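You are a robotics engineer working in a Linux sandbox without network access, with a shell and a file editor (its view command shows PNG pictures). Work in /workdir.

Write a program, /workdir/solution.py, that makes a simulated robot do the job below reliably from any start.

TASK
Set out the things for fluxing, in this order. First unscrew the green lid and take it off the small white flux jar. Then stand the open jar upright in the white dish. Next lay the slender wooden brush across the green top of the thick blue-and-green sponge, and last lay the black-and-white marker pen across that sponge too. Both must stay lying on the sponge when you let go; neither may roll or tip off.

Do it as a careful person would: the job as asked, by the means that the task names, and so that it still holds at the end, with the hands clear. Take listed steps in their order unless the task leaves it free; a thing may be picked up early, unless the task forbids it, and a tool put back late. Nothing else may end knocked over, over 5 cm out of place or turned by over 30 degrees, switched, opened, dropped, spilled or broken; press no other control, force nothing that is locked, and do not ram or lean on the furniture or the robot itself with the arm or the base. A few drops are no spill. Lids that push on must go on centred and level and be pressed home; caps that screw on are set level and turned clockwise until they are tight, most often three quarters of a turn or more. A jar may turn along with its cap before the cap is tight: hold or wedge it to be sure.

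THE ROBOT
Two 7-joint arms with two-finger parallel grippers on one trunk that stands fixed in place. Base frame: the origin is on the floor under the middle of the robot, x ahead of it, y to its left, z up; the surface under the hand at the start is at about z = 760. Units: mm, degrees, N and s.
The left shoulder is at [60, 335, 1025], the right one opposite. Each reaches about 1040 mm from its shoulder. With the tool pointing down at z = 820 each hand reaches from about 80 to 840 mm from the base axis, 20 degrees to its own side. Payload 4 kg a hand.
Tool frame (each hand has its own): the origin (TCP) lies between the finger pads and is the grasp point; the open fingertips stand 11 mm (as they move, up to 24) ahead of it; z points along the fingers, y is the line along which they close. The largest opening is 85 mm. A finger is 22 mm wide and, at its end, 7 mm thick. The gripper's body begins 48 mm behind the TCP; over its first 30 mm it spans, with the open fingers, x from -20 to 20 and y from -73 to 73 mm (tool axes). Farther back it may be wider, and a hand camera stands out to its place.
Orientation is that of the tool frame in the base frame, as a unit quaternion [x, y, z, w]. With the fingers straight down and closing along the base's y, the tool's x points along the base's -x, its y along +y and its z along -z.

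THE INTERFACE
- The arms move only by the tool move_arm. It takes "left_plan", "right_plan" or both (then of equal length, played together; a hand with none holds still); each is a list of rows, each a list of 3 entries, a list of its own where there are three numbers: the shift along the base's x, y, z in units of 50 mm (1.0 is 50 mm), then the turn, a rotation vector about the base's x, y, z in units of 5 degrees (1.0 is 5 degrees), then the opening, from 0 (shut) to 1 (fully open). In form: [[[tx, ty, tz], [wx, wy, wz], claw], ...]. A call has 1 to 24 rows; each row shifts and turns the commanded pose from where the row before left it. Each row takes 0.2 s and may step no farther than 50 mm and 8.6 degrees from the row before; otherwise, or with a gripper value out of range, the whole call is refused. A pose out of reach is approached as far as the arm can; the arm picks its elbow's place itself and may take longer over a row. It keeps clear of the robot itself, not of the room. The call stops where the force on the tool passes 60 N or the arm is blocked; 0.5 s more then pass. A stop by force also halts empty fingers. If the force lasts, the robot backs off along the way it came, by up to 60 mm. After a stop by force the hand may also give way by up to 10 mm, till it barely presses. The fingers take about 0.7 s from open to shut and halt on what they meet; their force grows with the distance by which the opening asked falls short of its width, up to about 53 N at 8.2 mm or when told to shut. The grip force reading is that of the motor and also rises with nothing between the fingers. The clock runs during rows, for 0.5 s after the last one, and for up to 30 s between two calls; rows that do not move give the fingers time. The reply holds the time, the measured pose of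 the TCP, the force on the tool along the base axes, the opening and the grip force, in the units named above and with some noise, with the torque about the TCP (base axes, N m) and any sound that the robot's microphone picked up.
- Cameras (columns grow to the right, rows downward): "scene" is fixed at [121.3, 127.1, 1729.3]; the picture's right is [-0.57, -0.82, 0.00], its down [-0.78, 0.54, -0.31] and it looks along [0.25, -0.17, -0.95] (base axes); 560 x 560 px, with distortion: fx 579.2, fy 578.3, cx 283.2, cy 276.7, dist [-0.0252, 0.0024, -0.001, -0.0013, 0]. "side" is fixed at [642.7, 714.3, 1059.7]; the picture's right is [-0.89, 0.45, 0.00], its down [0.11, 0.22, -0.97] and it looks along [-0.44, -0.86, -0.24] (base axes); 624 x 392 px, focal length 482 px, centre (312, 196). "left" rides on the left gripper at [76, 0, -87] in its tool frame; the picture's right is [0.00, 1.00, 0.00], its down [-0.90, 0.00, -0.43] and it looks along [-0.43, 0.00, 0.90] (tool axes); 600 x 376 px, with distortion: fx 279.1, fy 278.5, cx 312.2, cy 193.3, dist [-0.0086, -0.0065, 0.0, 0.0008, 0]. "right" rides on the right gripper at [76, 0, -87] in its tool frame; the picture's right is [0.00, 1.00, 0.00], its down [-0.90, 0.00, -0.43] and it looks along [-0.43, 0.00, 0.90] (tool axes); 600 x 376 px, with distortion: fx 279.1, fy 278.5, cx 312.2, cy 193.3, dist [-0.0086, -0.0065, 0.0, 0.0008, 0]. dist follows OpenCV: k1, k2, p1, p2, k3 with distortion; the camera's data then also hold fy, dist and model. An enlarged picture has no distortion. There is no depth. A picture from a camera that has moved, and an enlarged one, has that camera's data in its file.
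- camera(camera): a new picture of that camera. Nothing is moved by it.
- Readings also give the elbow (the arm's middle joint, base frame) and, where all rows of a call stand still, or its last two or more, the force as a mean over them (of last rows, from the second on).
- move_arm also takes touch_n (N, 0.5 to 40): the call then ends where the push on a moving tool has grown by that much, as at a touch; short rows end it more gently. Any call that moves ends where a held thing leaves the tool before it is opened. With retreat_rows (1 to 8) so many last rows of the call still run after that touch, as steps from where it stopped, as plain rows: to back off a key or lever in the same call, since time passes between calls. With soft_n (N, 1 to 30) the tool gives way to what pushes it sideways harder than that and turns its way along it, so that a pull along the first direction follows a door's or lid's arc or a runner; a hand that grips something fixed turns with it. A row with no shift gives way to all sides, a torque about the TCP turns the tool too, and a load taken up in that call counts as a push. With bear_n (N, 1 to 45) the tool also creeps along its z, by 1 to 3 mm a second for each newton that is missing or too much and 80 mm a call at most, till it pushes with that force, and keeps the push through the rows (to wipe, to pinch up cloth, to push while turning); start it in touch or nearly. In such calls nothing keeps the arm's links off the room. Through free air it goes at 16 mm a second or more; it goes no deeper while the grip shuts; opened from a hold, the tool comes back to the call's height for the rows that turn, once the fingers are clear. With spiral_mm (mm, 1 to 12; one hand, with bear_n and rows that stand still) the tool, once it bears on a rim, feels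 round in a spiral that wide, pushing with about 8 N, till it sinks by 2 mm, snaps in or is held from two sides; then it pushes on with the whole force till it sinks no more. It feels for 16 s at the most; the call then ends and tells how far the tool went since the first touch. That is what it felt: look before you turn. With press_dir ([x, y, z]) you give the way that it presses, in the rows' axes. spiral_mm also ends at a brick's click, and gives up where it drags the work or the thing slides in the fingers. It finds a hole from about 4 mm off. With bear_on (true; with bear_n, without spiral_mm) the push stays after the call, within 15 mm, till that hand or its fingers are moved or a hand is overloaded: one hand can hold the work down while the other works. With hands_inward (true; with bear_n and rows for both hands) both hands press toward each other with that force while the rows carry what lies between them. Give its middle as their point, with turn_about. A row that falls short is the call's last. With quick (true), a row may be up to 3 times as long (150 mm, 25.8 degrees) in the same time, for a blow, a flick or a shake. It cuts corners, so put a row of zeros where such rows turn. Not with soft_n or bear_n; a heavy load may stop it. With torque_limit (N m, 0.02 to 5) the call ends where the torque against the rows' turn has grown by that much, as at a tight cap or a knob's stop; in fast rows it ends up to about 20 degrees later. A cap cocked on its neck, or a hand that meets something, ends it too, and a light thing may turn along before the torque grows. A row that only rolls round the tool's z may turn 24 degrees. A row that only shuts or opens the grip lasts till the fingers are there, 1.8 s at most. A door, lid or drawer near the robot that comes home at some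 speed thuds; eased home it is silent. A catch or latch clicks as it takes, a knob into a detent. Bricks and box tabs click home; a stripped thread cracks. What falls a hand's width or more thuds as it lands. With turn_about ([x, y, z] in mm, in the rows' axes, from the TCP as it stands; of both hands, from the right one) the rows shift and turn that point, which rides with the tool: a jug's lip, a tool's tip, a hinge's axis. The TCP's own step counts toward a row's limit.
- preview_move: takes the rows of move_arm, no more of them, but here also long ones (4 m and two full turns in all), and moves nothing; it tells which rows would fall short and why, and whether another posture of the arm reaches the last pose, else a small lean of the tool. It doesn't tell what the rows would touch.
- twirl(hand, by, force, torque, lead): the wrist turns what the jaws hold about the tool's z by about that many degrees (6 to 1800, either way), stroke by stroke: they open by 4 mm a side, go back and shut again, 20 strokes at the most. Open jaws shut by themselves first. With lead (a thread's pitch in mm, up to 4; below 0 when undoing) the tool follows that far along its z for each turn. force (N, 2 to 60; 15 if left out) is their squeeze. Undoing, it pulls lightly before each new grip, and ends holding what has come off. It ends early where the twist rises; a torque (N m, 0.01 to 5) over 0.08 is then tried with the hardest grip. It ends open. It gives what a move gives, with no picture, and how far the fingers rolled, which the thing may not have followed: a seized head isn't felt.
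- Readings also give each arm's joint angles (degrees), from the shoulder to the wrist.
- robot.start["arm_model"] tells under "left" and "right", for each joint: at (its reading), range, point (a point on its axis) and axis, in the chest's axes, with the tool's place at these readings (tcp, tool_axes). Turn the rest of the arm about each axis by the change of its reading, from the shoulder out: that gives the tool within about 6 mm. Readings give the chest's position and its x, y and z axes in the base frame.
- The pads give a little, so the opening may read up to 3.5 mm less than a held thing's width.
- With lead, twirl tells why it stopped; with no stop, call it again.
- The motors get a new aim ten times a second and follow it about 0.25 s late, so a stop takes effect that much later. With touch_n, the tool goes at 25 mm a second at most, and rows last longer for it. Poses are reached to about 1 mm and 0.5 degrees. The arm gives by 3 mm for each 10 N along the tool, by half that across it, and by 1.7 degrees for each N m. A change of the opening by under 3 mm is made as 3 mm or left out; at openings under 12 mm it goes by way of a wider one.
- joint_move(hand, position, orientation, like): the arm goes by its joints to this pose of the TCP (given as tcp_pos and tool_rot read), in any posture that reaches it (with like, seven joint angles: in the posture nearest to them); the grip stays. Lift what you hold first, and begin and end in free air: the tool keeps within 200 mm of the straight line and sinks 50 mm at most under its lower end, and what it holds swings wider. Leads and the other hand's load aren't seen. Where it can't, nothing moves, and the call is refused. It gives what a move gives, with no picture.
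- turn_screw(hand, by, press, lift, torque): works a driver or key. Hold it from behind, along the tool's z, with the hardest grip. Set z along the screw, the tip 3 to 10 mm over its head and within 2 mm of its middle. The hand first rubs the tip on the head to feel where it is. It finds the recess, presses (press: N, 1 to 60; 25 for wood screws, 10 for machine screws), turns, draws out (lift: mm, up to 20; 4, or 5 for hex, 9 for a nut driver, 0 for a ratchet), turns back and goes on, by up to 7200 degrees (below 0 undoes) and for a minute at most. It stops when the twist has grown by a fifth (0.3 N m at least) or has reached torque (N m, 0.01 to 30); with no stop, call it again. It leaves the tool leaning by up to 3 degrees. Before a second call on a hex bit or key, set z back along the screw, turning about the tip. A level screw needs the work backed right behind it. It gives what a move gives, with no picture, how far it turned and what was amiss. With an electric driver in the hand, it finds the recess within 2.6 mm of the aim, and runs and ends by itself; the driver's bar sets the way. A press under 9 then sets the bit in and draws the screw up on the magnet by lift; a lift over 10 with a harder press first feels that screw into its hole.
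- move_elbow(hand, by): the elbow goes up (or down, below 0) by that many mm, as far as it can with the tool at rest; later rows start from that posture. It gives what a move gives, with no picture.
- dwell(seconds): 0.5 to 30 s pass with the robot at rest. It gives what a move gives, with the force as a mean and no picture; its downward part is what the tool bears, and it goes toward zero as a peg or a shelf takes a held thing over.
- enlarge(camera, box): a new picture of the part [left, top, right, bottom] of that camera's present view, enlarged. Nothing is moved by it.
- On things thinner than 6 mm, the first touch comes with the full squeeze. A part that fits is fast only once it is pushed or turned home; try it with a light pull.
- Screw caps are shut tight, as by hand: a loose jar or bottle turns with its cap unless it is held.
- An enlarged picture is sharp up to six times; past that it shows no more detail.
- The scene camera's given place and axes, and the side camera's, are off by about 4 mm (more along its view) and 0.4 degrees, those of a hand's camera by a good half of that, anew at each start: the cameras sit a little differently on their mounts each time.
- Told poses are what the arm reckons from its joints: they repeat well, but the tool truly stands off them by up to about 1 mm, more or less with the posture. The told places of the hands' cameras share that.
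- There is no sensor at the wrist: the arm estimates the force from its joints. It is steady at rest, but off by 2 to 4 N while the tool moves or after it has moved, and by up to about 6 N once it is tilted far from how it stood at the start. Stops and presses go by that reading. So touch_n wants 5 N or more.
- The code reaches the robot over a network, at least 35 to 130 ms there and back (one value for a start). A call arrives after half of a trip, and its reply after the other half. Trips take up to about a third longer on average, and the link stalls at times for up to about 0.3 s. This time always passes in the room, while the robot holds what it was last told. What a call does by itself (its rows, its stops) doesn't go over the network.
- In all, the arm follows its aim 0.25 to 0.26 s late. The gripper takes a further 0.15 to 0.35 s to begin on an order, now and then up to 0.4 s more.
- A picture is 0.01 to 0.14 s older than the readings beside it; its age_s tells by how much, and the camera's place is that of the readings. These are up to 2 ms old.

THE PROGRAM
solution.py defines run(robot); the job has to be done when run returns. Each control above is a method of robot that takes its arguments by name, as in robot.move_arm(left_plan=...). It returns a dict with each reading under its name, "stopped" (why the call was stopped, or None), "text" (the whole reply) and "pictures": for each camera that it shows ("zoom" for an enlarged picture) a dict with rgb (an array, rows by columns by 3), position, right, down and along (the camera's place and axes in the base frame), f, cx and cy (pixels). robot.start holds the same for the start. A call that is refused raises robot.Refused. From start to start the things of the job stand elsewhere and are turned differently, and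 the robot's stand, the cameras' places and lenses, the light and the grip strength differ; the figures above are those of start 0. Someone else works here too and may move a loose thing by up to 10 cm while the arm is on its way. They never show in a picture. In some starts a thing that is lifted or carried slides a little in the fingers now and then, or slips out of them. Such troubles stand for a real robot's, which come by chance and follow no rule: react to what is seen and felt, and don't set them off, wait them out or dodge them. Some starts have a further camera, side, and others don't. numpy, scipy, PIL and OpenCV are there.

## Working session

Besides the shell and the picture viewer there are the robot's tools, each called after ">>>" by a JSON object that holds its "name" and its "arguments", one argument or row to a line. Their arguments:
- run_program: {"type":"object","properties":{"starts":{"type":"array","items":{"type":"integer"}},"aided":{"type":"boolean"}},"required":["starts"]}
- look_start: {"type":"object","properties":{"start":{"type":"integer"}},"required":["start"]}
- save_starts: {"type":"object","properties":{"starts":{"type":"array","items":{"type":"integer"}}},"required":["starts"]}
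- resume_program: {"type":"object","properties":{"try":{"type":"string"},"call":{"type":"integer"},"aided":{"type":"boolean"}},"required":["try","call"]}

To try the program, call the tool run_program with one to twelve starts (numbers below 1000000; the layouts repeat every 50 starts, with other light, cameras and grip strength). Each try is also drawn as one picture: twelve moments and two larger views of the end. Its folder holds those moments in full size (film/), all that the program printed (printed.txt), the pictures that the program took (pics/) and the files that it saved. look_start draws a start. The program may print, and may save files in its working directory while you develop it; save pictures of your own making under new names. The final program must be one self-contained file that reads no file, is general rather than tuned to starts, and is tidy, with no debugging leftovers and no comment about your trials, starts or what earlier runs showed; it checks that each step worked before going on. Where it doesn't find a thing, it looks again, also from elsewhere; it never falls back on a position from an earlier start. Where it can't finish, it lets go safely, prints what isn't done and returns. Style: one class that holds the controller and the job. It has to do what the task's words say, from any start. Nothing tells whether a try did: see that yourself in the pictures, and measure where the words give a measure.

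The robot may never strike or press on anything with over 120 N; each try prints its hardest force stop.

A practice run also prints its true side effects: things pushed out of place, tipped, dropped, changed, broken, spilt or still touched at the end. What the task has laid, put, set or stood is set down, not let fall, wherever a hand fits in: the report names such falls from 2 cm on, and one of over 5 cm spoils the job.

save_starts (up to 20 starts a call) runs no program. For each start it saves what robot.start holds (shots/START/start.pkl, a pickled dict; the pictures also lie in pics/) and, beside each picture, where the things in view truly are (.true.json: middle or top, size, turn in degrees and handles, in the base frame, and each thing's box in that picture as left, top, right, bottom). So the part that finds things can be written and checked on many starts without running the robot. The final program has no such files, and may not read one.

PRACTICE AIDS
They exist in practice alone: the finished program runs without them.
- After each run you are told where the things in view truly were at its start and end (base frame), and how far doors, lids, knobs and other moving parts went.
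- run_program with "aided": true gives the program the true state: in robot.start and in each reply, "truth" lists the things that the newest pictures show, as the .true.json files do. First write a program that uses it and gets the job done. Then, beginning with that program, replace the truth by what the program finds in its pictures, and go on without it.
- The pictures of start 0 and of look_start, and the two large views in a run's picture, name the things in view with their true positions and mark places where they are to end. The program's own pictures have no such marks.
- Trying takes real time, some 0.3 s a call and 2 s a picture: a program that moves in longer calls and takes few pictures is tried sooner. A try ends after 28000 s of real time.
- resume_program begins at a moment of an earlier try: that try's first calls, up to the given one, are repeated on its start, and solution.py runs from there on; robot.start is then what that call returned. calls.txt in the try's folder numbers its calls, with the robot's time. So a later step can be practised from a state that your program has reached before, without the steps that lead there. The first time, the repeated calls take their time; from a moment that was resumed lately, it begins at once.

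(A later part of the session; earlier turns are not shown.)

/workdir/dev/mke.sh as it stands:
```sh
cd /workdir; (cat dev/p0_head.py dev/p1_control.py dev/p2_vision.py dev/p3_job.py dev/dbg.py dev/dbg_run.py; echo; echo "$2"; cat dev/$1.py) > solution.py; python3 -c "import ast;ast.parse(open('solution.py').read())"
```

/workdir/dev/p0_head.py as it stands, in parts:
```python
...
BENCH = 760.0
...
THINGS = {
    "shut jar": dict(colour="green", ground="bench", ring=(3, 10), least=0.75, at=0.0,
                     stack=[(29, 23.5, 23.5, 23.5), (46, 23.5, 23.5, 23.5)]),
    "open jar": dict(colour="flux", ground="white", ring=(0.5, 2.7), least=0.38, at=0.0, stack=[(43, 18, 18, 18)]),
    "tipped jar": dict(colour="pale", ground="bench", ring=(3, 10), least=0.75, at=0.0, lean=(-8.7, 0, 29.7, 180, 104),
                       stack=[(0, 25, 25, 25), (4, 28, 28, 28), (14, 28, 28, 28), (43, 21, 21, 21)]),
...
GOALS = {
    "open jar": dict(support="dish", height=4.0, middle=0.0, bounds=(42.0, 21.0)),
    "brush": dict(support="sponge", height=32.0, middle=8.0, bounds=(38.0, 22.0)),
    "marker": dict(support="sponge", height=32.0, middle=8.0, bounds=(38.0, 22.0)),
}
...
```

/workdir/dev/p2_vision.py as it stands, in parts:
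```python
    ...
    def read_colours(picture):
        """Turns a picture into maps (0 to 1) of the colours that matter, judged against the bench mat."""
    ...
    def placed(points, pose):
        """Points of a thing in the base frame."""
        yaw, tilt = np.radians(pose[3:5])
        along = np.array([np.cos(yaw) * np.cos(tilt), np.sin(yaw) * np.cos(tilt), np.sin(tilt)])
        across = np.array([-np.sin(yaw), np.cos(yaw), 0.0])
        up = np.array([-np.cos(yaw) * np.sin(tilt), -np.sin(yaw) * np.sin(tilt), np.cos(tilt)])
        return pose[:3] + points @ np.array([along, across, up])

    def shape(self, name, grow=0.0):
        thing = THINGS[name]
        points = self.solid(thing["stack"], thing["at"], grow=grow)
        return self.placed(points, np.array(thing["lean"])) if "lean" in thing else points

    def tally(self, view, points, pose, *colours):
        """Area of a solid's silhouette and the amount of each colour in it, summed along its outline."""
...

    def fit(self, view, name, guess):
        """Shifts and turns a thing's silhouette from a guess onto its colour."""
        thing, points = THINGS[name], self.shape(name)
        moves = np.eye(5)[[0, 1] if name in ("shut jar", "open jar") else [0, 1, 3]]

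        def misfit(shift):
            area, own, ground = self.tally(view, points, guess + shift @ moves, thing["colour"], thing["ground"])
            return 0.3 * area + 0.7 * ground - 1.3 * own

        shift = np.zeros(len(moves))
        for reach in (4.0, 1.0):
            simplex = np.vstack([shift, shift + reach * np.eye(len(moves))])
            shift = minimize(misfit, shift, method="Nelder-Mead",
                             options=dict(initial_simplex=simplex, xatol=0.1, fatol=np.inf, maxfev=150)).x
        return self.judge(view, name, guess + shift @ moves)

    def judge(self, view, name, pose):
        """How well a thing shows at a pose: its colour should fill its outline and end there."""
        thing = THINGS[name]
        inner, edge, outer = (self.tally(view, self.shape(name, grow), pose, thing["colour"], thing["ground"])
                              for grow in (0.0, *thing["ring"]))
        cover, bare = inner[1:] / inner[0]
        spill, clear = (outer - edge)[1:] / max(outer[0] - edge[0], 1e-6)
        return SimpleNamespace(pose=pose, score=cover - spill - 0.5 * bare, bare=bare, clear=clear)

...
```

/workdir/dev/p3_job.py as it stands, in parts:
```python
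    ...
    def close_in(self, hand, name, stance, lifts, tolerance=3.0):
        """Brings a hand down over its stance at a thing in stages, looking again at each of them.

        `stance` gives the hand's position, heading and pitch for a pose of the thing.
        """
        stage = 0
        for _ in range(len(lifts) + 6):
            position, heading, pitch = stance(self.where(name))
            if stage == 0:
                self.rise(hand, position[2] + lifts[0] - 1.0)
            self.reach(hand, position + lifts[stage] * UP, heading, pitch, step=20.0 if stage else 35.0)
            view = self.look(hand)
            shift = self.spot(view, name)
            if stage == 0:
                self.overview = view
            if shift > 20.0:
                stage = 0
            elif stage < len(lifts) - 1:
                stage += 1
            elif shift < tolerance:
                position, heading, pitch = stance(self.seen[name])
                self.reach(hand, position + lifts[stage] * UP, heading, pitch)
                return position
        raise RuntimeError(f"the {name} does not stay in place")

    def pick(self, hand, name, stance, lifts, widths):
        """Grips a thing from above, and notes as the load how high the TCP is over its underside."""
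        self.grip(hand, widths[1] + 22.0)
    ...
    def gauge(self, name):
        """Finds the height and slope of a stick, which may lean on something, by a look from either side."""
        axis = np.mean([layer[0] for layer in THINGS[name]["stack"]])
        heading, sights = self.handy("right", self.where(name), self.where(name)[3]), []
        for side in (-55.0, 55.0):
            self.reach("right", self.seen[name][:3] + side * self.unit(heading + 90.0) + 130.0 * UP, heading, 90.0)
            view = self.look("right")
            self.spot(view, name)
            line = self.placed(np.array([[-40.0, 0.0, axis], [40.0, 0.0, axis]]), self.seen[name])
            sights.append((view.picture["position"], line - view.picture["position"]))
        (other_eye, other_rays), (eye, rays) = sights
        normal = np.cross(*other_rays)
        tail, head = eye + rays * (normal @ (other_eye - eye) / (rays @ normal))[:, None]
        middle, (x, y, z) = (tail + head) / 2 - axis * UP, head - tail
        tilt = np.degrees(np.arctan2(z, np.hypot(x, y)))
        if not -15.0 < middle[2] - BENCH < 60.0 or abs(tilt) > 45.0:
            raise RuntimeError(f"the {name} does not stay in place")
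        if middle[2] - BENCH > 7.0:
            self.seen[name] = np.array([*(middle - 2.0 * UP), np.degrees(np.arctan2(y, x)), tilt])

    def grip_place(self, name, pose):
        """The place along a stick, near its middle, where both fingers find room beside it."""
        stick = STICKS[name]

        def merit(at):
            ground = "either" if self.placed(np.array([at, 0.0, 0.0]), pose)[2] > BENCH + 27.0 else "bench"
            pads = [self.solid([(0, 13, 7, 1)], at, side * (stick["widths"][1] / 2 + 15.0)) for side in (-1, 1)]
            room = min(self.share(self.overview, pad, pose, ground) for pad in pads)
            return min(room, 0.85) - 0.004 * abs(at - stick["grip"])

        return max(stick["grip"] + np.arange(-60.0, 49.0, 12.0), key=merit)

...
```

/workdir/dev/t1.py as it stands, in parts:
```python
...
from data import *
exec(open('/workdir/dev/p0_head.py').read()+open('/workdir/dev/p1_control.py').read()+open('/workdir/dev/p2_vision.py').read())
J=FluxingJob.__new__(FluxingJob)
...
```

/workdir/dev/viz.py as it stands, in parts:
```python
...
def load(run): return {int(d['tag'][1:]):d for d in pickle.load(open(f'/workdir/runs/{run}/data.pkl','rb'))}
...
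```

```bash
cd /workdir/dev; cat dbg.py dbg_run.py e8.py; cat ev.py; cat viz.py; ls /workdir /workdir/runs 2>/dev/null | head -80
```

```text
class Spy:
    NAMES = {'flux jar': 'jar', 'flux jar lid': 'lid', 'weighing dish': 'dish', 'flux brush': 'brush', 'marker pen': 'marker', 'bench sponge': 'sponge'}

    def __init__(s, robot):
        s.r = robot; s.start = robot.start; s.Refused = robot.Refused; s.n = 0; s.truth = {}; s.shown = {}; s.log = open('log.txt', 'w'); s.data = []
        s.note(robot.start)

    def say(s, *a):
        s.log.write(' '.join(map(str, a)) + '\n'); s.log.flush()

    def note(s, rep):
        for k in rep.get('truth') or []:
            if k['name'] in s.NAMES:
                n = s.NAMES[k['name']]; v = (k['centre'], k.get('yaw'), k.get('tilt'))
                o = s.shown.get(n)
                if o is None or np.abs(np.array(o[0]) - v[0]).max() > 1 or abs((o[1] or 0) - (v[1] or 0)) > 1 or o[2] != v[2]: s.say('      TRUE', n, *v); s.shown[n] = v
                s.truth[n] = (v, k)

    def __getattr__(s, name):
        def call(**kw):
            import sys
            s.n += 1
            f = sys._getframe(1); st = []
            while f and len(st) < 4 and f.f_code.co_name != 'run': st.append(f.f_code.co_name); f = f.f_back
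            try: rep = getattr(s.r, name)(**kw)
            except s.Refused as e:
                s.say(s.n, name, 'REFUSED', e); raise
            h = kw.get('hand') or ('left' if 'left_plan' in kw else 'right')
            if name == 'preview_move': s.say(s.n, 'preview', rep['text'][:300])
            elif 'left_tcp_pos' in rep:
                s.last = rep
                s.say(s.n, '<'.join(st), h[0].upper(), 't', rep['t'], rep[h + '_tcp_pos'], 'F', rep[h + '_ft_force'], 'w', rep[h + '_grip_width'], 'J', [round(j) for j in rep[h + '_joint angles'][3:]], ('STOP ' + str(rep['stopped'])) if rep['stopped'] else '', rep.get('sound') or '')
            else: s.say(s.n, '<'.join(st), name, kw)
            s.note(rep)
            if name == 'camera' and rep.get('truth'):
                p = dict(rep['pictures'][kw['camera']])
                s.data.append(dict(tag='c%d' % s.n, cam=kw['camera'], pic=p, truth={v[1]['name']: v[1] for v in s.truth.values()}, read={k: v for k, v in getattr(s, 'last', s.start).items() if k.startswith(('left', 'right'))}))
            return rep
        return call

    def save(s):
        import pickle
        if s.data: pickle.dump(s.data, open('data.pkl', 'wb'))


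def instrument(robot):
    import builtins
    spy = Spy(robot); J = FluxingJob(spy)
    def after(fn, f):
        orig = getattr(J, fn)
        def g(*a, **k):
            r = orig(*a, **k); f(r, *a, **k); return r
        setattr(J, fn, g)
    P = lambda n: np.round(J.seen[n], 1).tolist()
    def spot(r, view, name):
        s = J.judge(view, name, J.seen[name]); spy.say('  PRINT sight', name, round(s.score, 2), round(s.bare, 2), round(s.clear, 2)); spy.say('      SEEN', name, P(name))
    after('spot', spot)
    after('find', lambda r, *n: spy.say('      FOUND', r, P(r)))
    after('resting', lambda r, n: spy.say('      RESTING', n, None if r is None else r.round(1)))
    after('holder_heading', lambda r: spy.say('  PRINT holder', r))
    after('pick_stick', lambda r, n: spy.say('  PRINT picked', n, round(r)))
    after('gauge', lambda r, n: spy.say('  PRINT gauge', n, P(n), spy.truth.get(n, [None])[0]))
    globals()['print'] = lambda *a: (builtins.print(*a) if not QUIET or not str(a[0]).startswith('Setback') else None, spy.say('  PRINT', *a))
    return spy, J


QUIET = False


def finish(spy, J):
    import traceback
    try: J.run()
    except Exception: print(traceback.format_exc()[-700:])
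    spy.save()


def run(robot):
    finish(*instrument(robot))


def run(robot):
    """saboteur: DROPS = {name: (count, near, far)}; ONLY = 'jar' | 'sticks' | None"""
    global ROUNDS, QUIET
    ROUNDS = MAXR; QUIET = True
    spy, J = instrument(robot)
    rng = np.random.default_rng(int(abs(robot.start['left_tcp_pos'][0] * 10 + robot.start['right_tcp_pos'][1] * 1000)) + SEED)
    left = {n: v[0] for n, v in DROPS.items()}; held = [None]
    pick, deliver, in_place = J.pick, J.deliver, J.in_place
    def pick2(hand, name, *a): pick(hand, name, *a); held[0] = name
    def deliver2(hand, support, stance, lift):
        n = held[0]
        if not left.get(n): return deliver(hand, support, stance, lift)
        left[n] -= 1
        position, heading, pitch = stance(J.where(support)); position = position + lift * UP
        J.rise(hand, position[2] - 1); st = J.hands[hand]
        d = position - st.position; L = np.linalg.norm(d); back = rng.uniform(*DROPS[n][1:]); moving = rng.random() < MOVING
        if L < back + 60:
            u = d / L if L > 15 else J.unit(0 if n == 'open jar' else rng.uniform(-150, -30))
            J.reach(hand, position - u * (back + 80)); d = position - st.position; L = np.linalg.norm(d)
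        spy.say('  PRINT DROP', n, round(back), 'moving' if moving else 'still')
        opening = min((J.width(hand) + 14) / 85, 1)
        if moving:
            rows = J.plan(hand, position, heading, pitch, 35.0); k = len(rows)
            first = int(np.clip(round(k * (1 - back / L) - 1.2), 0, k - 1))
            for r in rows[first:]: r[2] = opening
            J.now = spy.move_arm(**{hand + '_plan': rows[:min(first + 4, 24)]}); J.adopt(hand)
        else:
            f = 1 - back / L
            J.reach(hand, st.position + f * d, st.heading + f * (heading - st.heading), pitch); J.grip(hand, opening * 85)
        raise RuntimeError('sabotage')
    J.pick, J.deliver = pick2, deliver2
    if ONLY == 'sticks':
        J.open_jar = J.stand_jar = lambda: None; J.is_open = lambda: True; J.in_place = lambda n: n == 'open jar' or in_place(n)
    if ONLY == 'jar':
        J.lay_brush = J.lay_marker = lambda: None; J.in_place = lambda n: n != 'open jar' or in_place(n)
    finish(spy, J)
import sys,re
# compact event list: python3 ev.py run_start
for r in sys.argv[1:]:
    print('==',r); out=[]; T={}; n=0; last={}
    for l in open(f'/workdir/runs/{r}/log.txt'):
        m=re.match(r'(\d+) (\S+) ([LR]) t \S+ (\[.*?\]) F .* w (\S+)',l)
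        if m:
            n=int(m[1]); fn=m[2]
            if fn.startswith('grip<pick') and float(m[5])<25 and 'left' not in fn and last.get('f','').startswith('move<feel'): out.append(f'grip@{n} z{eval(m[4])[2]:.0f} w{m[5]}')
            if fn.startswith('grip<release<deliver'): out.append(f'laid@{n} z{eval(m[4])[2]:.0f}')
            if fn.startswith('grip<release<put_down'): out.append(f'aside@{n}')
            last['f']=fn
        m=re.match(r'(\d+) look<\S*survey\S* camera .*right',l)
        if m: last['s']=int(m[1])
        m=re.match(r'\s+TRUE (\w+) (\[.*?\]) (\S+) (\S+)',l)
        if m: T[m[1]]=f'{m[1]}{[int(x) for x in eval(m[2])]}{m[3]}/{m[4]}'.replace(' ','').replace('.0/','/').replace('None/None','')
        if 'grip<pick' in l and not last.get('p'): 
            ch=[v for k,v in T.items() if last.get(k)!=v and k in('brush','marker','sponge','jar')]; last.update(T); out.append(f'\n  {n} '+' '.join(ch))
        if 'grip<pick' in l: last['p']=1
        if 'survey' in l: last['p']=0
        if 'DROP' in l: out.append(l.split('PRINT')[1].strip())
        if 'picked' in l: out.append(re.sub(r'np\.\w+\(?|[()]','',l.split('picked')[1].strip()).split('[')[0].split(' ',1)[1].strip())
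        if 'PRINT gauge' in l: g=eval(l[l.index('['):l.index(']')+1]); ch=[v for k,v in T.items() if last.get(k)!=v and k in('brush','marker','sponge')]; last.update(T); out.append(f'\n  {n} '+' '.join(ch)+f' G{l.split()[2][0]} z{g[2]-760:.0f} t{g[4]:.0f}'); last['p']=1
        if 'Setback' in l and 'sabotage' not in l: out.append('!'+l.split('Setback:')[1].strip()[:40])
    print('; '.join(out)); print('  END',' '.join(v for k,v in T.items() if k in('brush','marker','sponge','jar')))
import sys; sys.path.insert(0,'/workdir/dev')
from t1 import *
def outline(im,v,name,pose,col,k=1):
    t=THINGS[name]; P=J.project(v,J.placed(J.solid(t['stack'],t['at']),np.array(pose,float)))
    h=cv2.convexHull(((P+.5)*k).astype(np.float32)).astype(np.int32); cv2.polylines(im,[h],True,col,1,cv2.LINE_AA)
def load(run): return {int(d['tag'][1:]):d for d in pickle.load(open(f'/workdir/runs/{run}/data.pkl','rb'))}
def tpose(d,n):
    c,yaw=true(d['truth'],n if n!='open jar' else 'shut jar'); z=760
    if n in('brush','marker'): z=d['truth'][N[n]]['centre'][2]-(6 if n=='brush' else 9)
    return np.array([*c,z,yaw,0.])
def grid(ims,cols,out='/tmp/m.png'):
    H=max(i.shape[0] for i in ims); W=max(i.shape[1] for i in ims); rows=(len(ims)+cols-1)//cols
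    o=np.zeros((rows*H,cols*W,3),np.uint8)
    for k,i in enumerate(ims): o[k//cols*H:k//cols*H+i.shape[0],k%cols*W:k%cols*W+i.shape[1]]=i
    cv2.imwrite(out,o[...,::-1])
def g3(m): return np.dstack([np.clip(m,0,1)*255]*3).astype(np.uint8)
/workdir:
dev
pics
runs
shots
solution.py
start0
tab.py

/workdir/runs:
002_start0
003_start0
004_start0
005_start0
007_start1
007_start2
008_start1
009_start0
010_start0
011_start0
011_start1
011_start2
012_start10
012_start3
012_start4
012_start5
012_start6
012_start7
012_start8
012_start9
013_start0
014_start11
014_start12
014_start13
014_start14
014_start15
014_start16
014_start17
014_start18
014_start19
014_start2
015_start0
015_start3
015_start4
015_start5
015_start6
015_start7
016_start0
016_start3
016_start4
016_start5
016_start6
016_start7
017_start3
017_start5
017_start6
017_start7
```

```bash
cd /workdir/dev; python3 ev.py 017_start6 | tail -70
```

```text
== 017_start6

  14 brush[559,50,766]90/90 sponge[396,-198,776] marker[421,-20,769]-9/0 Gb z0 t0; grip@23 z788 w6.7; 0; DROP brush 61 moving; 
  35 brush[403,-155,786]114/14 Gb z29 t17; grip@47 z816 w11.8; 0; DROP brush 45 still; 
  61 brush[385,-165,788]-152/47 Gb z22 t-18; !the brush does not stay in place; 
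  88  Gb z22 t-20; !the brush does not stay in place; 
  115  Gb z22 t-18; !the brush does not stay in place; 
  142  Gb z22 t-19; !the brush does not stay in place; 
  169  Gb z22 t-19; !the brush does not stay in place; 
  196  Gb z22 t-19; !the brush does not stay in place; 
  223  Gb z22 t-19; !the brush does not stay in place; 
  250  Gb z22 t-19; !the brush does not stay in place; 
  277  Gb z22 t-20; !the brush does not stay in place; 
  304  Gb z21 t-18; !the brush is no longer where it was; !the brush is not to be seen; !the brush is not to be seen; !the brush is not to be seen; !the brush is not to be seen; !the brush is not to be seen; !the brush is not to be seen; !the brush is not to be seen; !the brush is not to be seen; !the brush is not to be seen; !the brush is not to be seen; !the brush is not to be seen; !the brush is not to be seen
  END jar[450,250,781]90/0 brush[-14,-191,52]-29/90 sponge[396,-198,776] marker[421,-20,769]-9/0
```

```bash
cd /workdir/runs/017_start6; awk '/^27[0-9] /{f=1} f{print} /^33[0-9] /{exit}' log.txt | cut -c1-220 | head -150
```

```text
270 move<rise<park<survey R t 251.3 [436.5, -139.5, 919.5] F [-0.4, -0.4, -0.8] w 28.9 J [83, 7, 80, -7]  
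271 park<survey R t 254.1 [399.9, -430.2, 1049.6] F [0.1, 2.0, -0.5] w 28.9 J [119, -15, 48, 34]  
272 look<survey camera {'camera': 'scene'}
273 look<survey camera {'camera': 'left'}
274 look<survey camera {'camera': 'right'}
      FOUND sponge [390.1, -203.6, 760.0, 4.9, 0.0]
      FOUND marker [416.1, -23.0, 760.0, 350.5, -0.0]
      FOUND brush [382.3, -173.0, 760.0, 35.5, 0.0]
275 move<reach<gauge<g R t 259.2 [414.9, -217.7, 890.2] F [-0.6, 1.1, 0.2] w 28.9 J [113, 9, 46, 8]  
276 look<gauge<g<pick_stick camera {'camera': 'right'}
  PRINT sight brush 0.96 0.0 0.75
      SEEN brush [380.1, -160.3, 760.0, 23.2, 0.0]
277 move<reach<gauge<g R t 260.8 [348.9, -115.7, 890.4] F [0.0, 0.7, -0.1] w 28.9 J [116, 10, 45, -12]  
278 look<gauge<g<pick_stick camera {'camera': 'right'}
  PRINT sight brush 0.94 -0.0 0.7
      SEEN brush [388.8, -173.8, 760.0, 35.1, 0.0]
  PRINT gauge brush [393.1, -161.0, 781.9, 28.2, -19.7] ([385.0, -165.0, 788.0], -152.0, 47)
279 grip<pick<pick2<pick_stick R t 261.7 [349.2, -115.9, 890.3] F [0.1, 0.9, 0.0] w 28.9 J [116, 10, 45, -12]  
280 move<rise<close_in<pick R t 262.9 [349.1, -115.9, 911.8] F [-0.5, 0.3, -0.6] w 28.9 J [113, 8, 50, -10]  
281 move<reach<close_in<pick R t 264.1 [388.5, -164.2, 913.4] F [0.4, 0.5, 0.2] w 28.9 J [94, 7, 75, -6]  
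282 look<close_in<pick<pick2 camera {'camera': 'right'}
  PRINT sight brush 0.86 -0.15 0.44
      SEEN brush [393.2, -160.2, 781.9, 28.1, -19.7]
283 move<reach<close_in<pick R t 266.1 [438.5, -136.2, 824.7] F [-0.9, -0.6, 0.2] w 28.9 J [87, 10, 69, -8]  
284 look<close_in<pick<pick2 camera {'camera': 'right'}
  PRINT sight brush 0.89 -0.0 0.49
      SEEN brush [379.8, -167.1, 781.9, 25.8, -19.7]
285 move<reach<close_in<pick R t 267.1 [436.5, -140.4, 820.2] F [-0.2, -0.6, 0.4] w 28.9 J [88, 9, 68, -9]  
286 look<close_in<pick<pick2 camera {'camera': 'right'}
  PRINT sight brush 0.9 -0.0 0.55
      SEEN brush [380.8, -167.2, 781.9, 30.2, -19.7]
287 move<reach<close_in<pick R t 268.0 [435.2, -136.5, 820.4] F [0.1, -1.1, -0.2] w 28.9 J [88, 10, 68, -7]  
288 look<close_in<pick<pick2 camera {'camera': 'right'}
  PRINT sight brush 0.89 -0.0 0.5
      SEEN brush [379.7, -167.7, 781.9, 25.8, -19.7]
289 move<reach<close_in<pick R t 269.0 [436.2, -140.6, 820.2] F [-0.4, -0.4, -0.4] w 28.9 J [88, 9, 67, -9]  
290 look<close_in<pick<pick2 camera {'camera': 'right'}
  PRINT sight brush 0.9 -0.0 0.54
      SEEN brush [380.2, -167.3, 781.9, 30.1, -19.7]
291 move<reach<close_in<pick R t 269.9 [434.1, -136.1, 820.5] F [0.2, 0.8, 0.2] w 28.9 J [88, 10, 68, -7]  
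292 look<close_in<pick<pick2 camera {'camera': 'right'}
  PRINT sight brush 0.9 -0.0 0.5
      SEEN brush [380.0, -167.6, 781.9, 25.9, -19.7]
293 move<reach<close_in<pick R t 270.8 [436.0, -141.0, 821.0] F [0.0, 0.2, 0.4] w 28.9 J [88, 9, 68, -9]  
294 look<close_in<pick<pick2 camera {'camera': 'right'}
  PRINT sight brush 0.9 0.0 0.54
      SEEN brush [381.0, -167.5, 781.9, 30.2, -19.7]
295 move<reach<close_in<pick R t 271.8 [435.3, -136.4, 820.5] F [-0.6, -0.1, -0.9] w 28.9 J [88, 10, 68, -7]  
296 look<close_in<pick<pick2 camera {'camera': 'right'}
  PRINT sight brush 0.9 -0.0 0.5
      SEEN brush [379.7, -167.4, 781.9, 25.9, -19.7]
  PRINT Setback: the brush does not stay in place
297 move<rise<park<survey R t 273.7 [435.2, -137.1, 920.4] F [0.1, -0.7, -0.2] w 28.9 J [82, 8, 82, -5]  
298 park<survey R t 276.6 [400.3, -430.0, 1050.1] F [0.8, 1.3, -1.1] w 28.9 J [119, -14, 48, 33]  
299 look<survey camera {'camera': 'scene'}
300 look<survey camera {'camera': 'left'}
301 look<survey camera {'camera': 'right'}
      FOUND sponge [390.1, -203.6, 760.0, 5.0, 0.0]
      FOUND marker [416.1, -23.0, 760.0, 350.5, -0.0]
      FOUND brush [383.9, -172.2, 760.0, 35.9, 0.0]
302 move<reach<gauge<g R t 282.0 [416.7, -216.7, 889.0] F [-0.4, 1.1, -0.4] w 28.9 J [113, 8, 46, 10]  
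303 look<gauge<g<pick_stick camera {'camera': 'right'}
  PRINT sight brush 0.96 0.0 0.76
      SEEN brush [379.8, -160.6, 760.0, 23.5, 0.0]
304 move<reach<gauge<g R t 283.5 [347.6, -115.8, 889.3] F [0.1, -0.1, -1.2] w 28.9 J [116, 9, 45, -11]  
305 look<gauge<g<pick_stick camera {'camera': 'right'}
  PRINT sight brush 0.95 0.0 0.7
      SEEN brush [388.5, -173.6, 760.0, 34.7, 0.0]
  PRINT gauge brush [392.5, -161.2, 781.1, 28.1, -18.4] ([385.0, -165.0, 788.0], -152.0, 47)
306 grip<pick<pick2<pick_stick R t 284.5 [347.7, -116.0, 889.4] F [-0.1, -0.1, -1.5] w 28.9 J [116, 9, 45, -10]  
307 move<rise<close_in<pick R t 285.3 [347.2, -116.0, 895.6] F [0.1, 0.4, -1.2] w 28.9 J [115, 9, 46, -10]  
308 move<reach<close_in<pick R t 286.6 [426.8, -142.7, 895.8] F [0.1, -0.6, -1.4] w 28.9 J [87, 8, 75, -6]  
309 look<close_in<pick<pick2 camera {'camera': 'right'}
  PRINT sight brush 0.92 -0.0 0.59
      SEEN brush [383.3, -166.7, 781.1, 30.2, -18.4]
310 move<reach<close_in<pick R t 288.3 [437.0, -135.5, 820.6] F [-0.8, 0.5, -1.0] w 28.9 J [88, 10, 66, -6]  
311 look<close_in<pick<pick2 camera {'camera': 'right'}
  PRINT sight brush 0.88 -0.0 0.5
      SEEN brush [380.5, -167.1, 781.1, 25.8, -18.4]
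312 move<reach<close_in<pick R t 289.3 [436.2, -140.7, 820.5] F [-0.6, 0.8, -0.7] w 28.9 J [90, 8, 65, -8]  
313 look<close_in<pick<pick2 camera {'camera': 'right'}
  PRINT sight brush 0.89 0.0 0.56
      SEEN brush [381.1, -167.2, 781.1, 30.1, -18.4]
314 move<reach<close_in<pick R t 290.2 [434.6, -136.0, 820.3] F [0.3, 1.3, 0.1] w 28.9 J [89, 10, 66, -6]  
315 look<close_in<pick<pick2 camera {'camera': 'right'}
  PRINT sight brush 0.89 -0.0 0.5
      SEEN brush [380.2, -167.1, 781.1, 25.8, -18.4]
316 move<reach<close_in<pick R t 291.3 [436.1, -140.0, 820.8] F [-0.4, 1.3, 0.3] w 28.9 J [90, 8, 65, -8]  
317 look<close_in<pick<pick2 camera {'camera': 'right'}
      TRUE brush [385.0, -164.0, 788.0] -152.0 48
  PRINT sight brush 0.9 -0.0 0.56
      SEEN brush [380.7, -166.8, 781.1, 30.1, -18.4]
318 move<reach<close_in<pick R t 292.2 [434.1, -135.9, 820.2] F [0.5, 1.1, 0.3] w 28.9 J [90, 10, 66, -6]  
      TRUE brush [368.0, -149.0, 773.0] -155.0 157
319 look<close_in<pick<pick2 camera {'camera': 'right'}
      TRUE brush [368.0, -150.0, 773.0] -157.0 158
  PRINT sight brush 0.35 -0.0 0.29
      SEEN brush [341.2, -170.1, 781.1, 26.3, -18.4]
320 move<rise<close_in<pick R t 294.0 [434.4, -135.7, 902.8] F [-0.3, 0.2, 0.4] w 28.9 J [85, 8, 77, -5]  
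      TRUE brush [-14.0, -191.0, 52.0] -29.0 90
321 move<reach<close_in<pick R t 295.2 [355.9, -163.2, 903.3] F [-0.7, 0.1, 0.1] w 28.9 J [102, 5, 69, -9]  
322 look<close_in<pick<pick2 camera {'camera': 'right'}
  PRINT Setback: the brush is no longer where it was
323 move<rise<park<survey R t 296.3 [356.4, -162.6, 919.4] F [-0.7, 0.1, 0.4] w 28.9 J [100, 5, 71, -9]  
324 park<survey R t 299.4 [400.7, -430.6, 1050.3] F [0.2, 1.5, -0.8] w 28.9 J [119, -14, 48, 33]  
325 look<survey camera {'camera': 'scene'}
326 look<survey camera {'camera': 'left'}
327 look<survey camera {'camera': 'right'}
      FOUND sponge [390.6, -203.3, 760.0, 4.0, 0.0]
      FOUND marker [416.0, -23.0, 760.0, 350.5, -0.0]
328 move<peer<find<g L t 304.7 [419.1, 180.0, 939.7] F [2.0, 1.0, -0.4] w 85.1 J [106, 11, 56, -33]  
329 look<peer<find<g camera {'camera': 'left'}
330 park<peer<find<g L t 308.9 [400.5, 430.2, 1050.1] F [-0.5, -1.8, -1.1] w 85.1 J [119, -14, 48, 33]  
```

```bash
cd /workdir/dev; python3 ev.py 017_start7 017_start5 017_start3
```

```text
== 017_start7

  14 brush[559,0,766]90/90 sponge[467,-143,776] marker[565,-219,769]74/0 Gb z0 t0; !the brush is no longer where it was; 
  30 brush[624,-72,766]90/90 Gb z0 t0; grip@39 z787 w6.8; 0; DROP brush 38 still; 
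  52 brush[501,-97,785]-4/32 Gb z25 t10; grip@64 z816 w0.0; !the right hand missed the brush; 
  73 brush[498,-89,765]-15/6 sponge[468,-149,776] Gb z9 t-7; grip@83 z800 w0.0; !the right hand missed the brush; 
  92 brush[498,-88,765]-14/6 Gb z9 t-7; grip@102 z799 w0.0; !the right hand missed the brush; 
  111 sponge[468,-151,776] Gb z9 t-7; grip@121 z798 w0.0; !the right hand missed the brush; 
  130 sponge[469,-152,776] Gb z10 t-7; grip@140 z798 w0.0; !the right hand missed the brush; 
  149 sponge[471,-153,776] Gb z9 t-7; grip@159 z798 w0.0; !the right hand missed the brush; 
  168 sponge[476,-154,776] Gb z9 t7; grip@178 z799 w0.0; !the right hand missed the brush; 
  187 brush[497,-93,765]-17/6 Gb z10 t-7; grip@197 z802 w0.0; !the right hand missed the brush; 
  206  Gb z9 t-7; grip@216 z802 w0.0; !the right hand missed the brush; 
  225 brush[497,-94,765]-16/6 Gb z9 t-7; grip@235 z802 w0.0; !the right hand missed the brush; 
  244  Gb z9 t-7; grip@254 z802 w0.0; !the right hand missed the brush; 
  263  Gb z8 t-7; grip@273 z799 w12.1; 48; !the brush has to be moved clear before i; aside@280; 
  288 brush[513,-1,765]-16/6 Gb z10 t6; grip@298 z797 w12.1; 0; DROP brush 45 moving; 
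  310 brush[487,-72,765]-17/6 Gb z8 t7; grip@320 z796 w12.1; 0; DROP brush 79 moving; 
  333 brush[485,-55,765]-15/6 Gb z10 t-7; grip@343 z798 w0.0; !the right hand missed the brush; 
  352  Gb z10 t7; grip@362 z799 w0.0; !the right hand missed the brush; 
  371  Gb z9 t7; grip@381 z799 w0.0; !the right hand missed the brush; 
  390  Gb z9 t7; grip@400 z799 w0.0; !the right hand missed the brush; 
  409  Gb z8 t7; grip@419 z796 w12.1; 0; DROP brush 62 moving; 
  432 brush[472,-95,765]-17/6 Gb z8 t6; grip@443 z791 w12.1; -48; !the brush has to be moved clear before i; aside@449; 
  457 brush[501,-4,765]-15/6 Gb z10 t7; grip@467 z797 w0.0; !the right hand missed the brush; 
  476 brush[505,5,766]-9/90 Gb z0 t0; grip@485 z788 w6.8; 0; laid@494 z820
  END jar[450,200,781]90/0 brush[470,-140,798]-15/90 sponge[476,-154,776] marker[565,-219,769]74/0
== 017_start5

  14 brush[509,0,766]90/90 sponge[434,-344,776] marker[334,161,769]-81/0 Gb z0 t0; grip@23 z787 w6.9; 0; DROP brush 79 still; 
  36 brush[444,-274,766]27/86 Gb z0 t0; grip@45 z788 w6.9; 0; DROP brush 32 still; 
  59 brush[437,-328,798]25/90 sponge[443,-346,776] Gb z28 t-0; grip@69 z816 w6.9; 0; DROP brush 74 moving; 
  82 brush[420,-285,766]31/90 sponge[447,-351,776] Gb z0 t0; grip@91 z788 w6.9; 12; DROP brush 27 still; 
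  105 brush[443,-340,798]42/89 sponge[453,-350,776] Gb z28 t0; grip@115 z816 w6.9; 0; laid@124 z820; 
  132 brush[460,-360,798]57/90 sponge[451,-347,777] Gm z0 t0; grip@141 z788 w20.1; -7; DROP marker 85 moving; 
  153 marker[424,-253,769]-114/18 Gm z0 t0; grip@162 z787 w16.8; 5; DROP marker 37 still; 
  176 marker[413,-284,768]-133/54 Gm z0 t0; grip@185 z786 w16.5; 29; !the marker has to be moved clear before ; aside@191; 
  199 marker[395,-170,768]-133/54 Gm z0 t0; grip@208 z786 w16.5; 5; DROP marker 88 moving; 
  220 marker[422,-259,768]-128/54 Gm z0 t0; grip@229 z787 w16.5; 5; DROP marker 25 still; 
  243 marker[413,-279,769]-137/144 Gm z0 t0; grip@252 z793 w15.8; 17; laid@261 z829; 
  272 brush[443,-335,790]51/0 sponge[455,-345,776] marker[444,-331,808]-119/139 Gm z36 t1; grip@282 z824 w16.8; 5; !the marker has to be moved out of the br; aside@288; 
  296 brush[442,-335,790]51/0 marker[423,-203,769]-119/144 Gb z25 t1; grip@306 z813 w11.9; 48; !the brush has to be moved clear before i; aside@313; 
  321 brush[525,-229,765]52/6 Gb z0 t0; !the brush does not stay in place; 
  347  Gb z0 t0; !the brush does not stay in place; 
  373  Gb z0 t0; !the brush does not stay in place; 
  399  Gb z0 t0; !the brush does not stay in place; 
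  425  Gb z0 t0; !the brush does not stay in place; 
  451  Gb z0 t0; !the brush does not stay in place; 
  477  Gb z0 t0; !the brush does not stay in place; 
  503  Gb z0 t0; !the brush does not stay in place; 
  529  Gb z0 t0; grip@542 z786 w11.9; 0; laid@551 z816; 
  559 brush[471,-359,790]61/0 Gm z0 t0; grip@568 z787 w16.5; 5; laid@577 z818
  END jar[400,200,781]90/0 brush[471,-359,790]61/0 sponge[455,-345,776] marker[446,-331,801]-118/143
== 017_start3

  14 brush[459,-50,766]90/90 sponge[327,-240,776] marker[323,-96,769]-81/0 Gb z0 t0; grip@23 z788 w6.7; 0; DROP brush 69 moving; 
  35 brush[352,-214,789]46/19 Gb z25 t15; grip@56 z816 w12.0; -12; DROP brush 34 moving; 
  69 brush[358,-223,789]22/17 sponge[330,-243,776] Gb z24 t14; grip@81 z816 w12.0; -12; DROP brush 49 still; 
  95 brush[367,-218,787]15/14 Gb z26 t15; grip@107 z817 w12.0; -12; DROP brush 26 still; 
  121 brush[359,-242,790]12/17 Gb z24 t15; grip@133 z816 w12.0; -12; laid@142 z818; 
  150 brush[336,-263,790]11/0 sponge[332,-243,777] Gm z0 t0; grip@159 z787 w16.8; 5; DROP marker 69 still; 
  172 marker[289,-143,770]-124/72 Gm z0 t0; grip@181 z787 w16.8; 5; DROP marker 85 moving; 
  194 marker[302,-162,770]-146/72 Gm z0 t0; grip@203 z787 w16.8; 5; DROP marker 37 still; 
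  217 marker[312,-179,769]-165/18 Gm z0 t0; grip@228 z787 w16.8; 65; !the marker has to be moved clear before ; aside@234; 
  242 marker[298,-86,769]-165/18 Gm z0 t0; grip@251 z787 w16.8; 5; DROP marker 51 still; 
  264 marker[323,-180,769]-165/18 Gm z0 t0; grip@273 z786 w16.8; 53; !the marker has to be moved clear before ; aside@279; 
  287 marker[310,-85,769]-164/18 Gm z0 t0; grip@296 z787 w16.8; 5; laid@305 z818
  END jar[350,150,781]90/0 brush[336,-263,790]11/0 sponge[332,-243,777] marker[336,-222,800]-169/30
```

```bash
cd /workdir/dev; cat t1.py | head -40; python3 - <<'E'
import re
s=open('p2_vision.py').read()
old=s[s.index('    def fit(self'):s.index('    def judge(self')]
new='''    def fit(self, view, name, guess):
        """Shifts and turns a thing's silhouette from a guess onto its colour; the brush's may also widen."""
        thing, points = THINGS[name], self.shape(name)
        moves = np.eye(6)[{"shut jar": [0, 1], "open jar": [0, 1], "brush": [0, 1, 3, 5]}.get(name, [0, 1, 3])]

        def misfit(shift):
            *change, spread = shift @ moves
            outline = points * [1.0, 1.0 + min(abs(spread) / 4.0, 1.2), 1.0]
            area, own, ground = self.tally(view, outline, guess + change, thing["colour"], thing["ground"])
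            return 0.3 * area + 0.7 * ground - 1.3 * own

        shift = np.zeros(len(moves))
        for reach in (4.0, 1.0):
            simplex = np.vstack([shift, shift + reach * np.eye(len(moves))])
            shift = minimize(misfit, shift, method="Nelder-Mead",
                             options=dict(initial_simplex=simplex, xatol=0.1, fatol=np.inf, maxfev=200)).x
        return self.judge(view, name, guess + (shift @ moves)[:5])

'''
open('p2_vision.py','w').write(s.replace(old,new))
E
cat > t10.py <<'E'
from viz import *
import re,time
for run in sys.argv[1:]:
    D=load(run); L=open(f'/workdir/runs/{run}/log.txt').read().split('\n')
    calls=[int(l.split()[0]) for l in L if 'look<gauge' in l]
    last=None
    for a,b in zip(calls,calls[1:]):
        if b!=a+2: continue
        i=[k for k,l in enumerate(L) if l.startswith(f'{b} look<gauge')][0]
        g=[l for l in L[i:i+8] if 'PRINT gauge' in l]
        if not g: continue
        name=g[0].split()[2]
        if name!='brush': continue
        f=[l for l in L[:i] if 'FOUND brush' in l or 'SEEN brush' in l][-2]
        pose=np.array(eval(f[f.index('['):])); pose[2]=760; pose[4]=0
        sights=[]; t0=time.time()
        for c in (a,b):
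            v=J.read_colours(D[c]['pic']); s=J.fit(v,name,pose); pose=s.pose
            line=J.placed(np.array([[-40,0,6.5],[40,0,6.5]]),pose); sights.append((v.picture['position'],line-v.picture['position']))
        (oe,orr),(e,r)=sights; n=np.cross(*orr); tail,head=e+r*(n@(oe-e)/(r@n))[:,None]
        mid=(tail+head)/2; x,y,z=head-tail
        tr=D[b]['truth']['flux brush']
        if last==tr['centre']: continue
        last=tr['centre']
        print(run[-6:],a,'axis z',round(mid[2],1),'tilt',round(np.degrees(np.arctan2(z,np.hypot(x,y))),1),'yaw',round(np.degrees(np.arctan2(y,x))),'| true',tr['centre'],tr.get('yaw'),tr.get('tilt'),'score',round(s.score,2),'t',round(time.time()-t0,2))
E
python3 t10.py 017_start7 017_start5 017_start6 017_start3
```

```text
import sys,time; sys.path.insert(0,'/workdir/dev')
from data import *
exec(open('/workdir/dev/p0_head.py').read()+open('/workdir/dev/p1_control.py').read()+open('/workdir/dev/p2_vision.py').read())
J=FluxingJob.__new__(FluxingJob)
N={'shut jar':'flux jar','dish':'weighing dish','sponge':'bench sponge','brush':'flux brush','marker':'marker pen'}
def true(T,n):
    t=T[N[n]]; c=np.array(t['centre'][:2],float); yaw=t.get('yaw',0)
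    if n=='sponge':
        k=np.array(t['corners'])[:,:2]; e=max([k[1]-k[0],k[2]-k[1]],key=np.linalg.norm); yaw=np.degrees(np.arctan2(e[1],e[0]))
    if n=='brush': c=c+5.8*J.unit(yaw-90)[:2]
    return c,yaw
if __name__=='__main__':
    D=list(shots())
    for s in(1,2): D+=pickle.load(open(f'/workdir/runs/007_start{s}/data.pkl','rb'))
    R={n:[] for n in N}; t0=time.time()
    for i,d in enumerate(D):
        v=J.read_colours(d['pic'])
        for n in N:
            c,yaw=true(d['truth'],n)
            for f in J.search(v,n):
                e=f.pose[:2]-c; m=360 if n in('brush','marker') else 180
                R[n].append((i,d['tag'],d['cam'],e,(f.pose[3]-yaw+m/2)%m-m/2,f.score,f.clear,f.pose))
    print('time per view',(time.time()-t0)/len(D))
    pickle.dump(R,open('/workdir/dev/R.pkl','wb'))
    np.set_printoptions(precision=2,suppress=True,linewidth=200)
    for n in N:
        good=[r for r in R[n] if np.linalg.norm(r[3])<(45 if n=='marker' else 25)]; bad=sorted([r for r in R[n] if np.linalg.norm(r[3])>=(45 if n=='marker' else 25)],key=lambda r:-r[5])
        print(n,len(good),'score',np.percentile([r[5] for r in good],[0,10,25,50,100]),'clear',np.percentile([r[6] for r in good],[0,10,50]))
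        for cam in('scene','hand'):
            g=[r for r in good if (r[2]=='scene')==(cam=='scene') and r[5]>0.55]
            E=np.array([r[3] for r in g]); print('   ',cam,len(g),'mean',E.mean(0),'sd',E.std(0),'max',abs(E).max(0),'yaw',np.percentile([abs(r[4]) for r in g],[50,90,100]))
        print('    false',[(r[1],r[2],r[3].round().tolist(),round(float(r[5]),2),round(float(r[6]),2)) for r in bad[:6]])
start7 13 axis z 770.4 tilt 0.2 yaw 90 | true [559.0, 0.0, 766.0] 90.0 90 score 0.81 t 0.16
start7 29 axis z 771.1 tilt 0.2 yaw 90 | true [624.0, -72.0, 766.0] 90.0 90 score 0.76 t 0.09
start7 51 axis z 791.7 tilt 12.6 yaw 176 | true [501.0, -97.0, 785.0] -4.0 32 score 0.96 t 0.14
start7 72 axis z 775.0 tilt -4.2 yaw 166 | true [498.0, -89.0, 765.0] -15.0 6 score 0.98 t 0.1
start7 91 axis z 774.7 tilt -4.2 yaw 167 | true [498.0, -88.0, 765.0] -14.0 6 score 0.98 t 0.1
start7 186 axis z 775.4 tilt -4.3 yaw 164 | true [497.0, -93.0, 765.0] -17.0 6 score 0.98 t 0.1
start7 224 axis z 775.3 tilt -3.9 yaw 165 | true [497.0, -94.0, 765.0] -16.0 6 score 0.98 t 0.11
start7 287 axis z 773.5 tilt 5.9 yaw -16 | true [513.0, -1.0, 765.0] -16.0 6 score 0.93 t 0.11
start7 309 axis z 773.9 tilt 4.9 yaw -17 | true [487.0, -72.0, 765.0] -17.0 6 score 0.97 t 0.11
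start7 332 axis z 775.3 tilt -4.3 yaw 165 | true [485.0, -55.0, 765.0] -15.0 6 score 0.98 t 0.1
start7 408 axis z 774.4 tilt 5.4 yaw -15 | true [485.0, -54.0, 765.0] -15.0 6 score 0.99 t 0.1
start7 431 axis z 777.4 tilt 5.3 yaw -17 | true [472.0, -95.0, 765.0] -17.0 6 score 0.96 t 0.1
start7 456 axis z 773.7 tilt 5.7 yaw -15 | true [502.0, -4.0, 765.0] -15.0 6 score 0.94 t 0.11
start7 475 axis z 771.6 tilt 0.3 yaw -9 | true [505.0, 5.0, 766.0] -9.0 90 score 0.79 t 0.11
start5 13 axis z 763.6 tilt 19.3 yaw -86 | true [509.0, 0.0, 766.0] 90.0 90 score 0.0 t 0.09
start5 35 axis z 764.2 tilt -1.4 yaw 27 | true [444.0, -274.0, 766.0] 27.0 86 score 0.64 t 0.1
start5 58 axis z 795.8 tilt -0.1 yaw 25 | true [437.0, -328.0, 798.0] 25.0 90 score 0.81 t 0.09
start5 81 axis z 763.9 tilt -0.2 yaw 31 | true [420.0, -285.0, 766.0] 31.0 90 score 0.7 t 0.09
start5 104 axis z 796.2 tilt 0.0 yaw 42 | true [443.0, -340.0, 798.0] 42.0 89 score 0.81 t 0.1
start5 295 axis z 770.1 tilt 15.1 yaw -127 | true [442.0, -335.0, 790.0] 51.0 0 score 0.0 t 0.1
start5 320 axis z 765.9 tilt 5.6 yaw 52 | true [525.0, -229.0, 765.0] 52.0 6 score 0.95 t 0.1
start6 13 axis z 769.2 tilt -0.2 yaw 90 | true [559.0, 50.0, 766.0] 90.0 90 score 0.83 t 0.08
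start6 34 axis z 794.5 tilt 14.5 yaw -65 | true [403.0, -155.0, 786.0] 114.0 14 score 0.95 t 0.11
start6 60 axis z 791.3 tilt -20.4 yaw 28 | true [385.0, -165.0, 788.0] -152.0 47 score 0.94 t 0.09
start3 13 axis z 765.9 tilt 0.1 yaw 90 | true [459.0, -50.0, 766.0] 90.0 90 score 0.81 t 0.08
start3 34 axis z 791.5 tilt 16.7 yaw -134 | true [352.0, -214.0, 789.0] 46.0 19 score 0.93 t 0.11
start3 68 axis z 792.0 tilt 17.3 yaw -157 | true [358.0, -223.0, 789.0] 22.0 17 score 0.94 t 0.11
start3 94 axis z 789.8 tilt 15.5 yaw -165 | true [367.0, -218.0, 787.0] 15.0 14 score 0.94 t 0.08
start3 120 axis z 792.7 tilt 18.1 yaw -167 | true [359.0, -242.0, 790.0] 12.0 17 score 0.94 t 0.1
```

```bash
cd /workdir/dev; python3 - <<'E'
s=open('p3_job.py').read()
old=s[s.index('        if not -15.0 < middle[2] - BENCH'):s.index('    def grip_place')]
new='''        height = middle[2] - BENCH
        if not -15.0 < height < 60.0 or abs(tilt) > 45.0:
            raise RuntimeError(f"the {name} does not stay in place")
        if height > 7.0:
            support = GOALS[name]["height"] if height > 24.0 and abs(tilt) < 6.0 else 0.0
            level = BENCH + max(height - 8.0, support)
            self.seen[name] = np.array([*middle[:2], level, np.degrees(np.arctan2(y, x)), tilt])

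'''
s=s.replace(old,new)
s=s.replace('''                return position
        raise RuntimeError(f"the {name} does not stay in place")
''','''                return position
            else:
                tolerance += 2.0
        raise RuntimeError(f"the {name} does not stay in place")
''')
s=s.replace('''        """Finds the height and slope of a stick, which may lean on something, by a look from either side."""''','''        """Finds the height and slope of a stick, which may lean on something, by a look from either side.

        The height is taken on the low side, so that the fingers are sure to reach round the stick.
        """''')
open('p3_job.py','w').write(s)
E
sh mke.sh e8 'DROPS={"brush":(4,25,90),"marker":(4,25,90)}; ONLY="sticks"; MOVING=0.6; MAXR=26; SEED=0'
```

```text
(no output)
```

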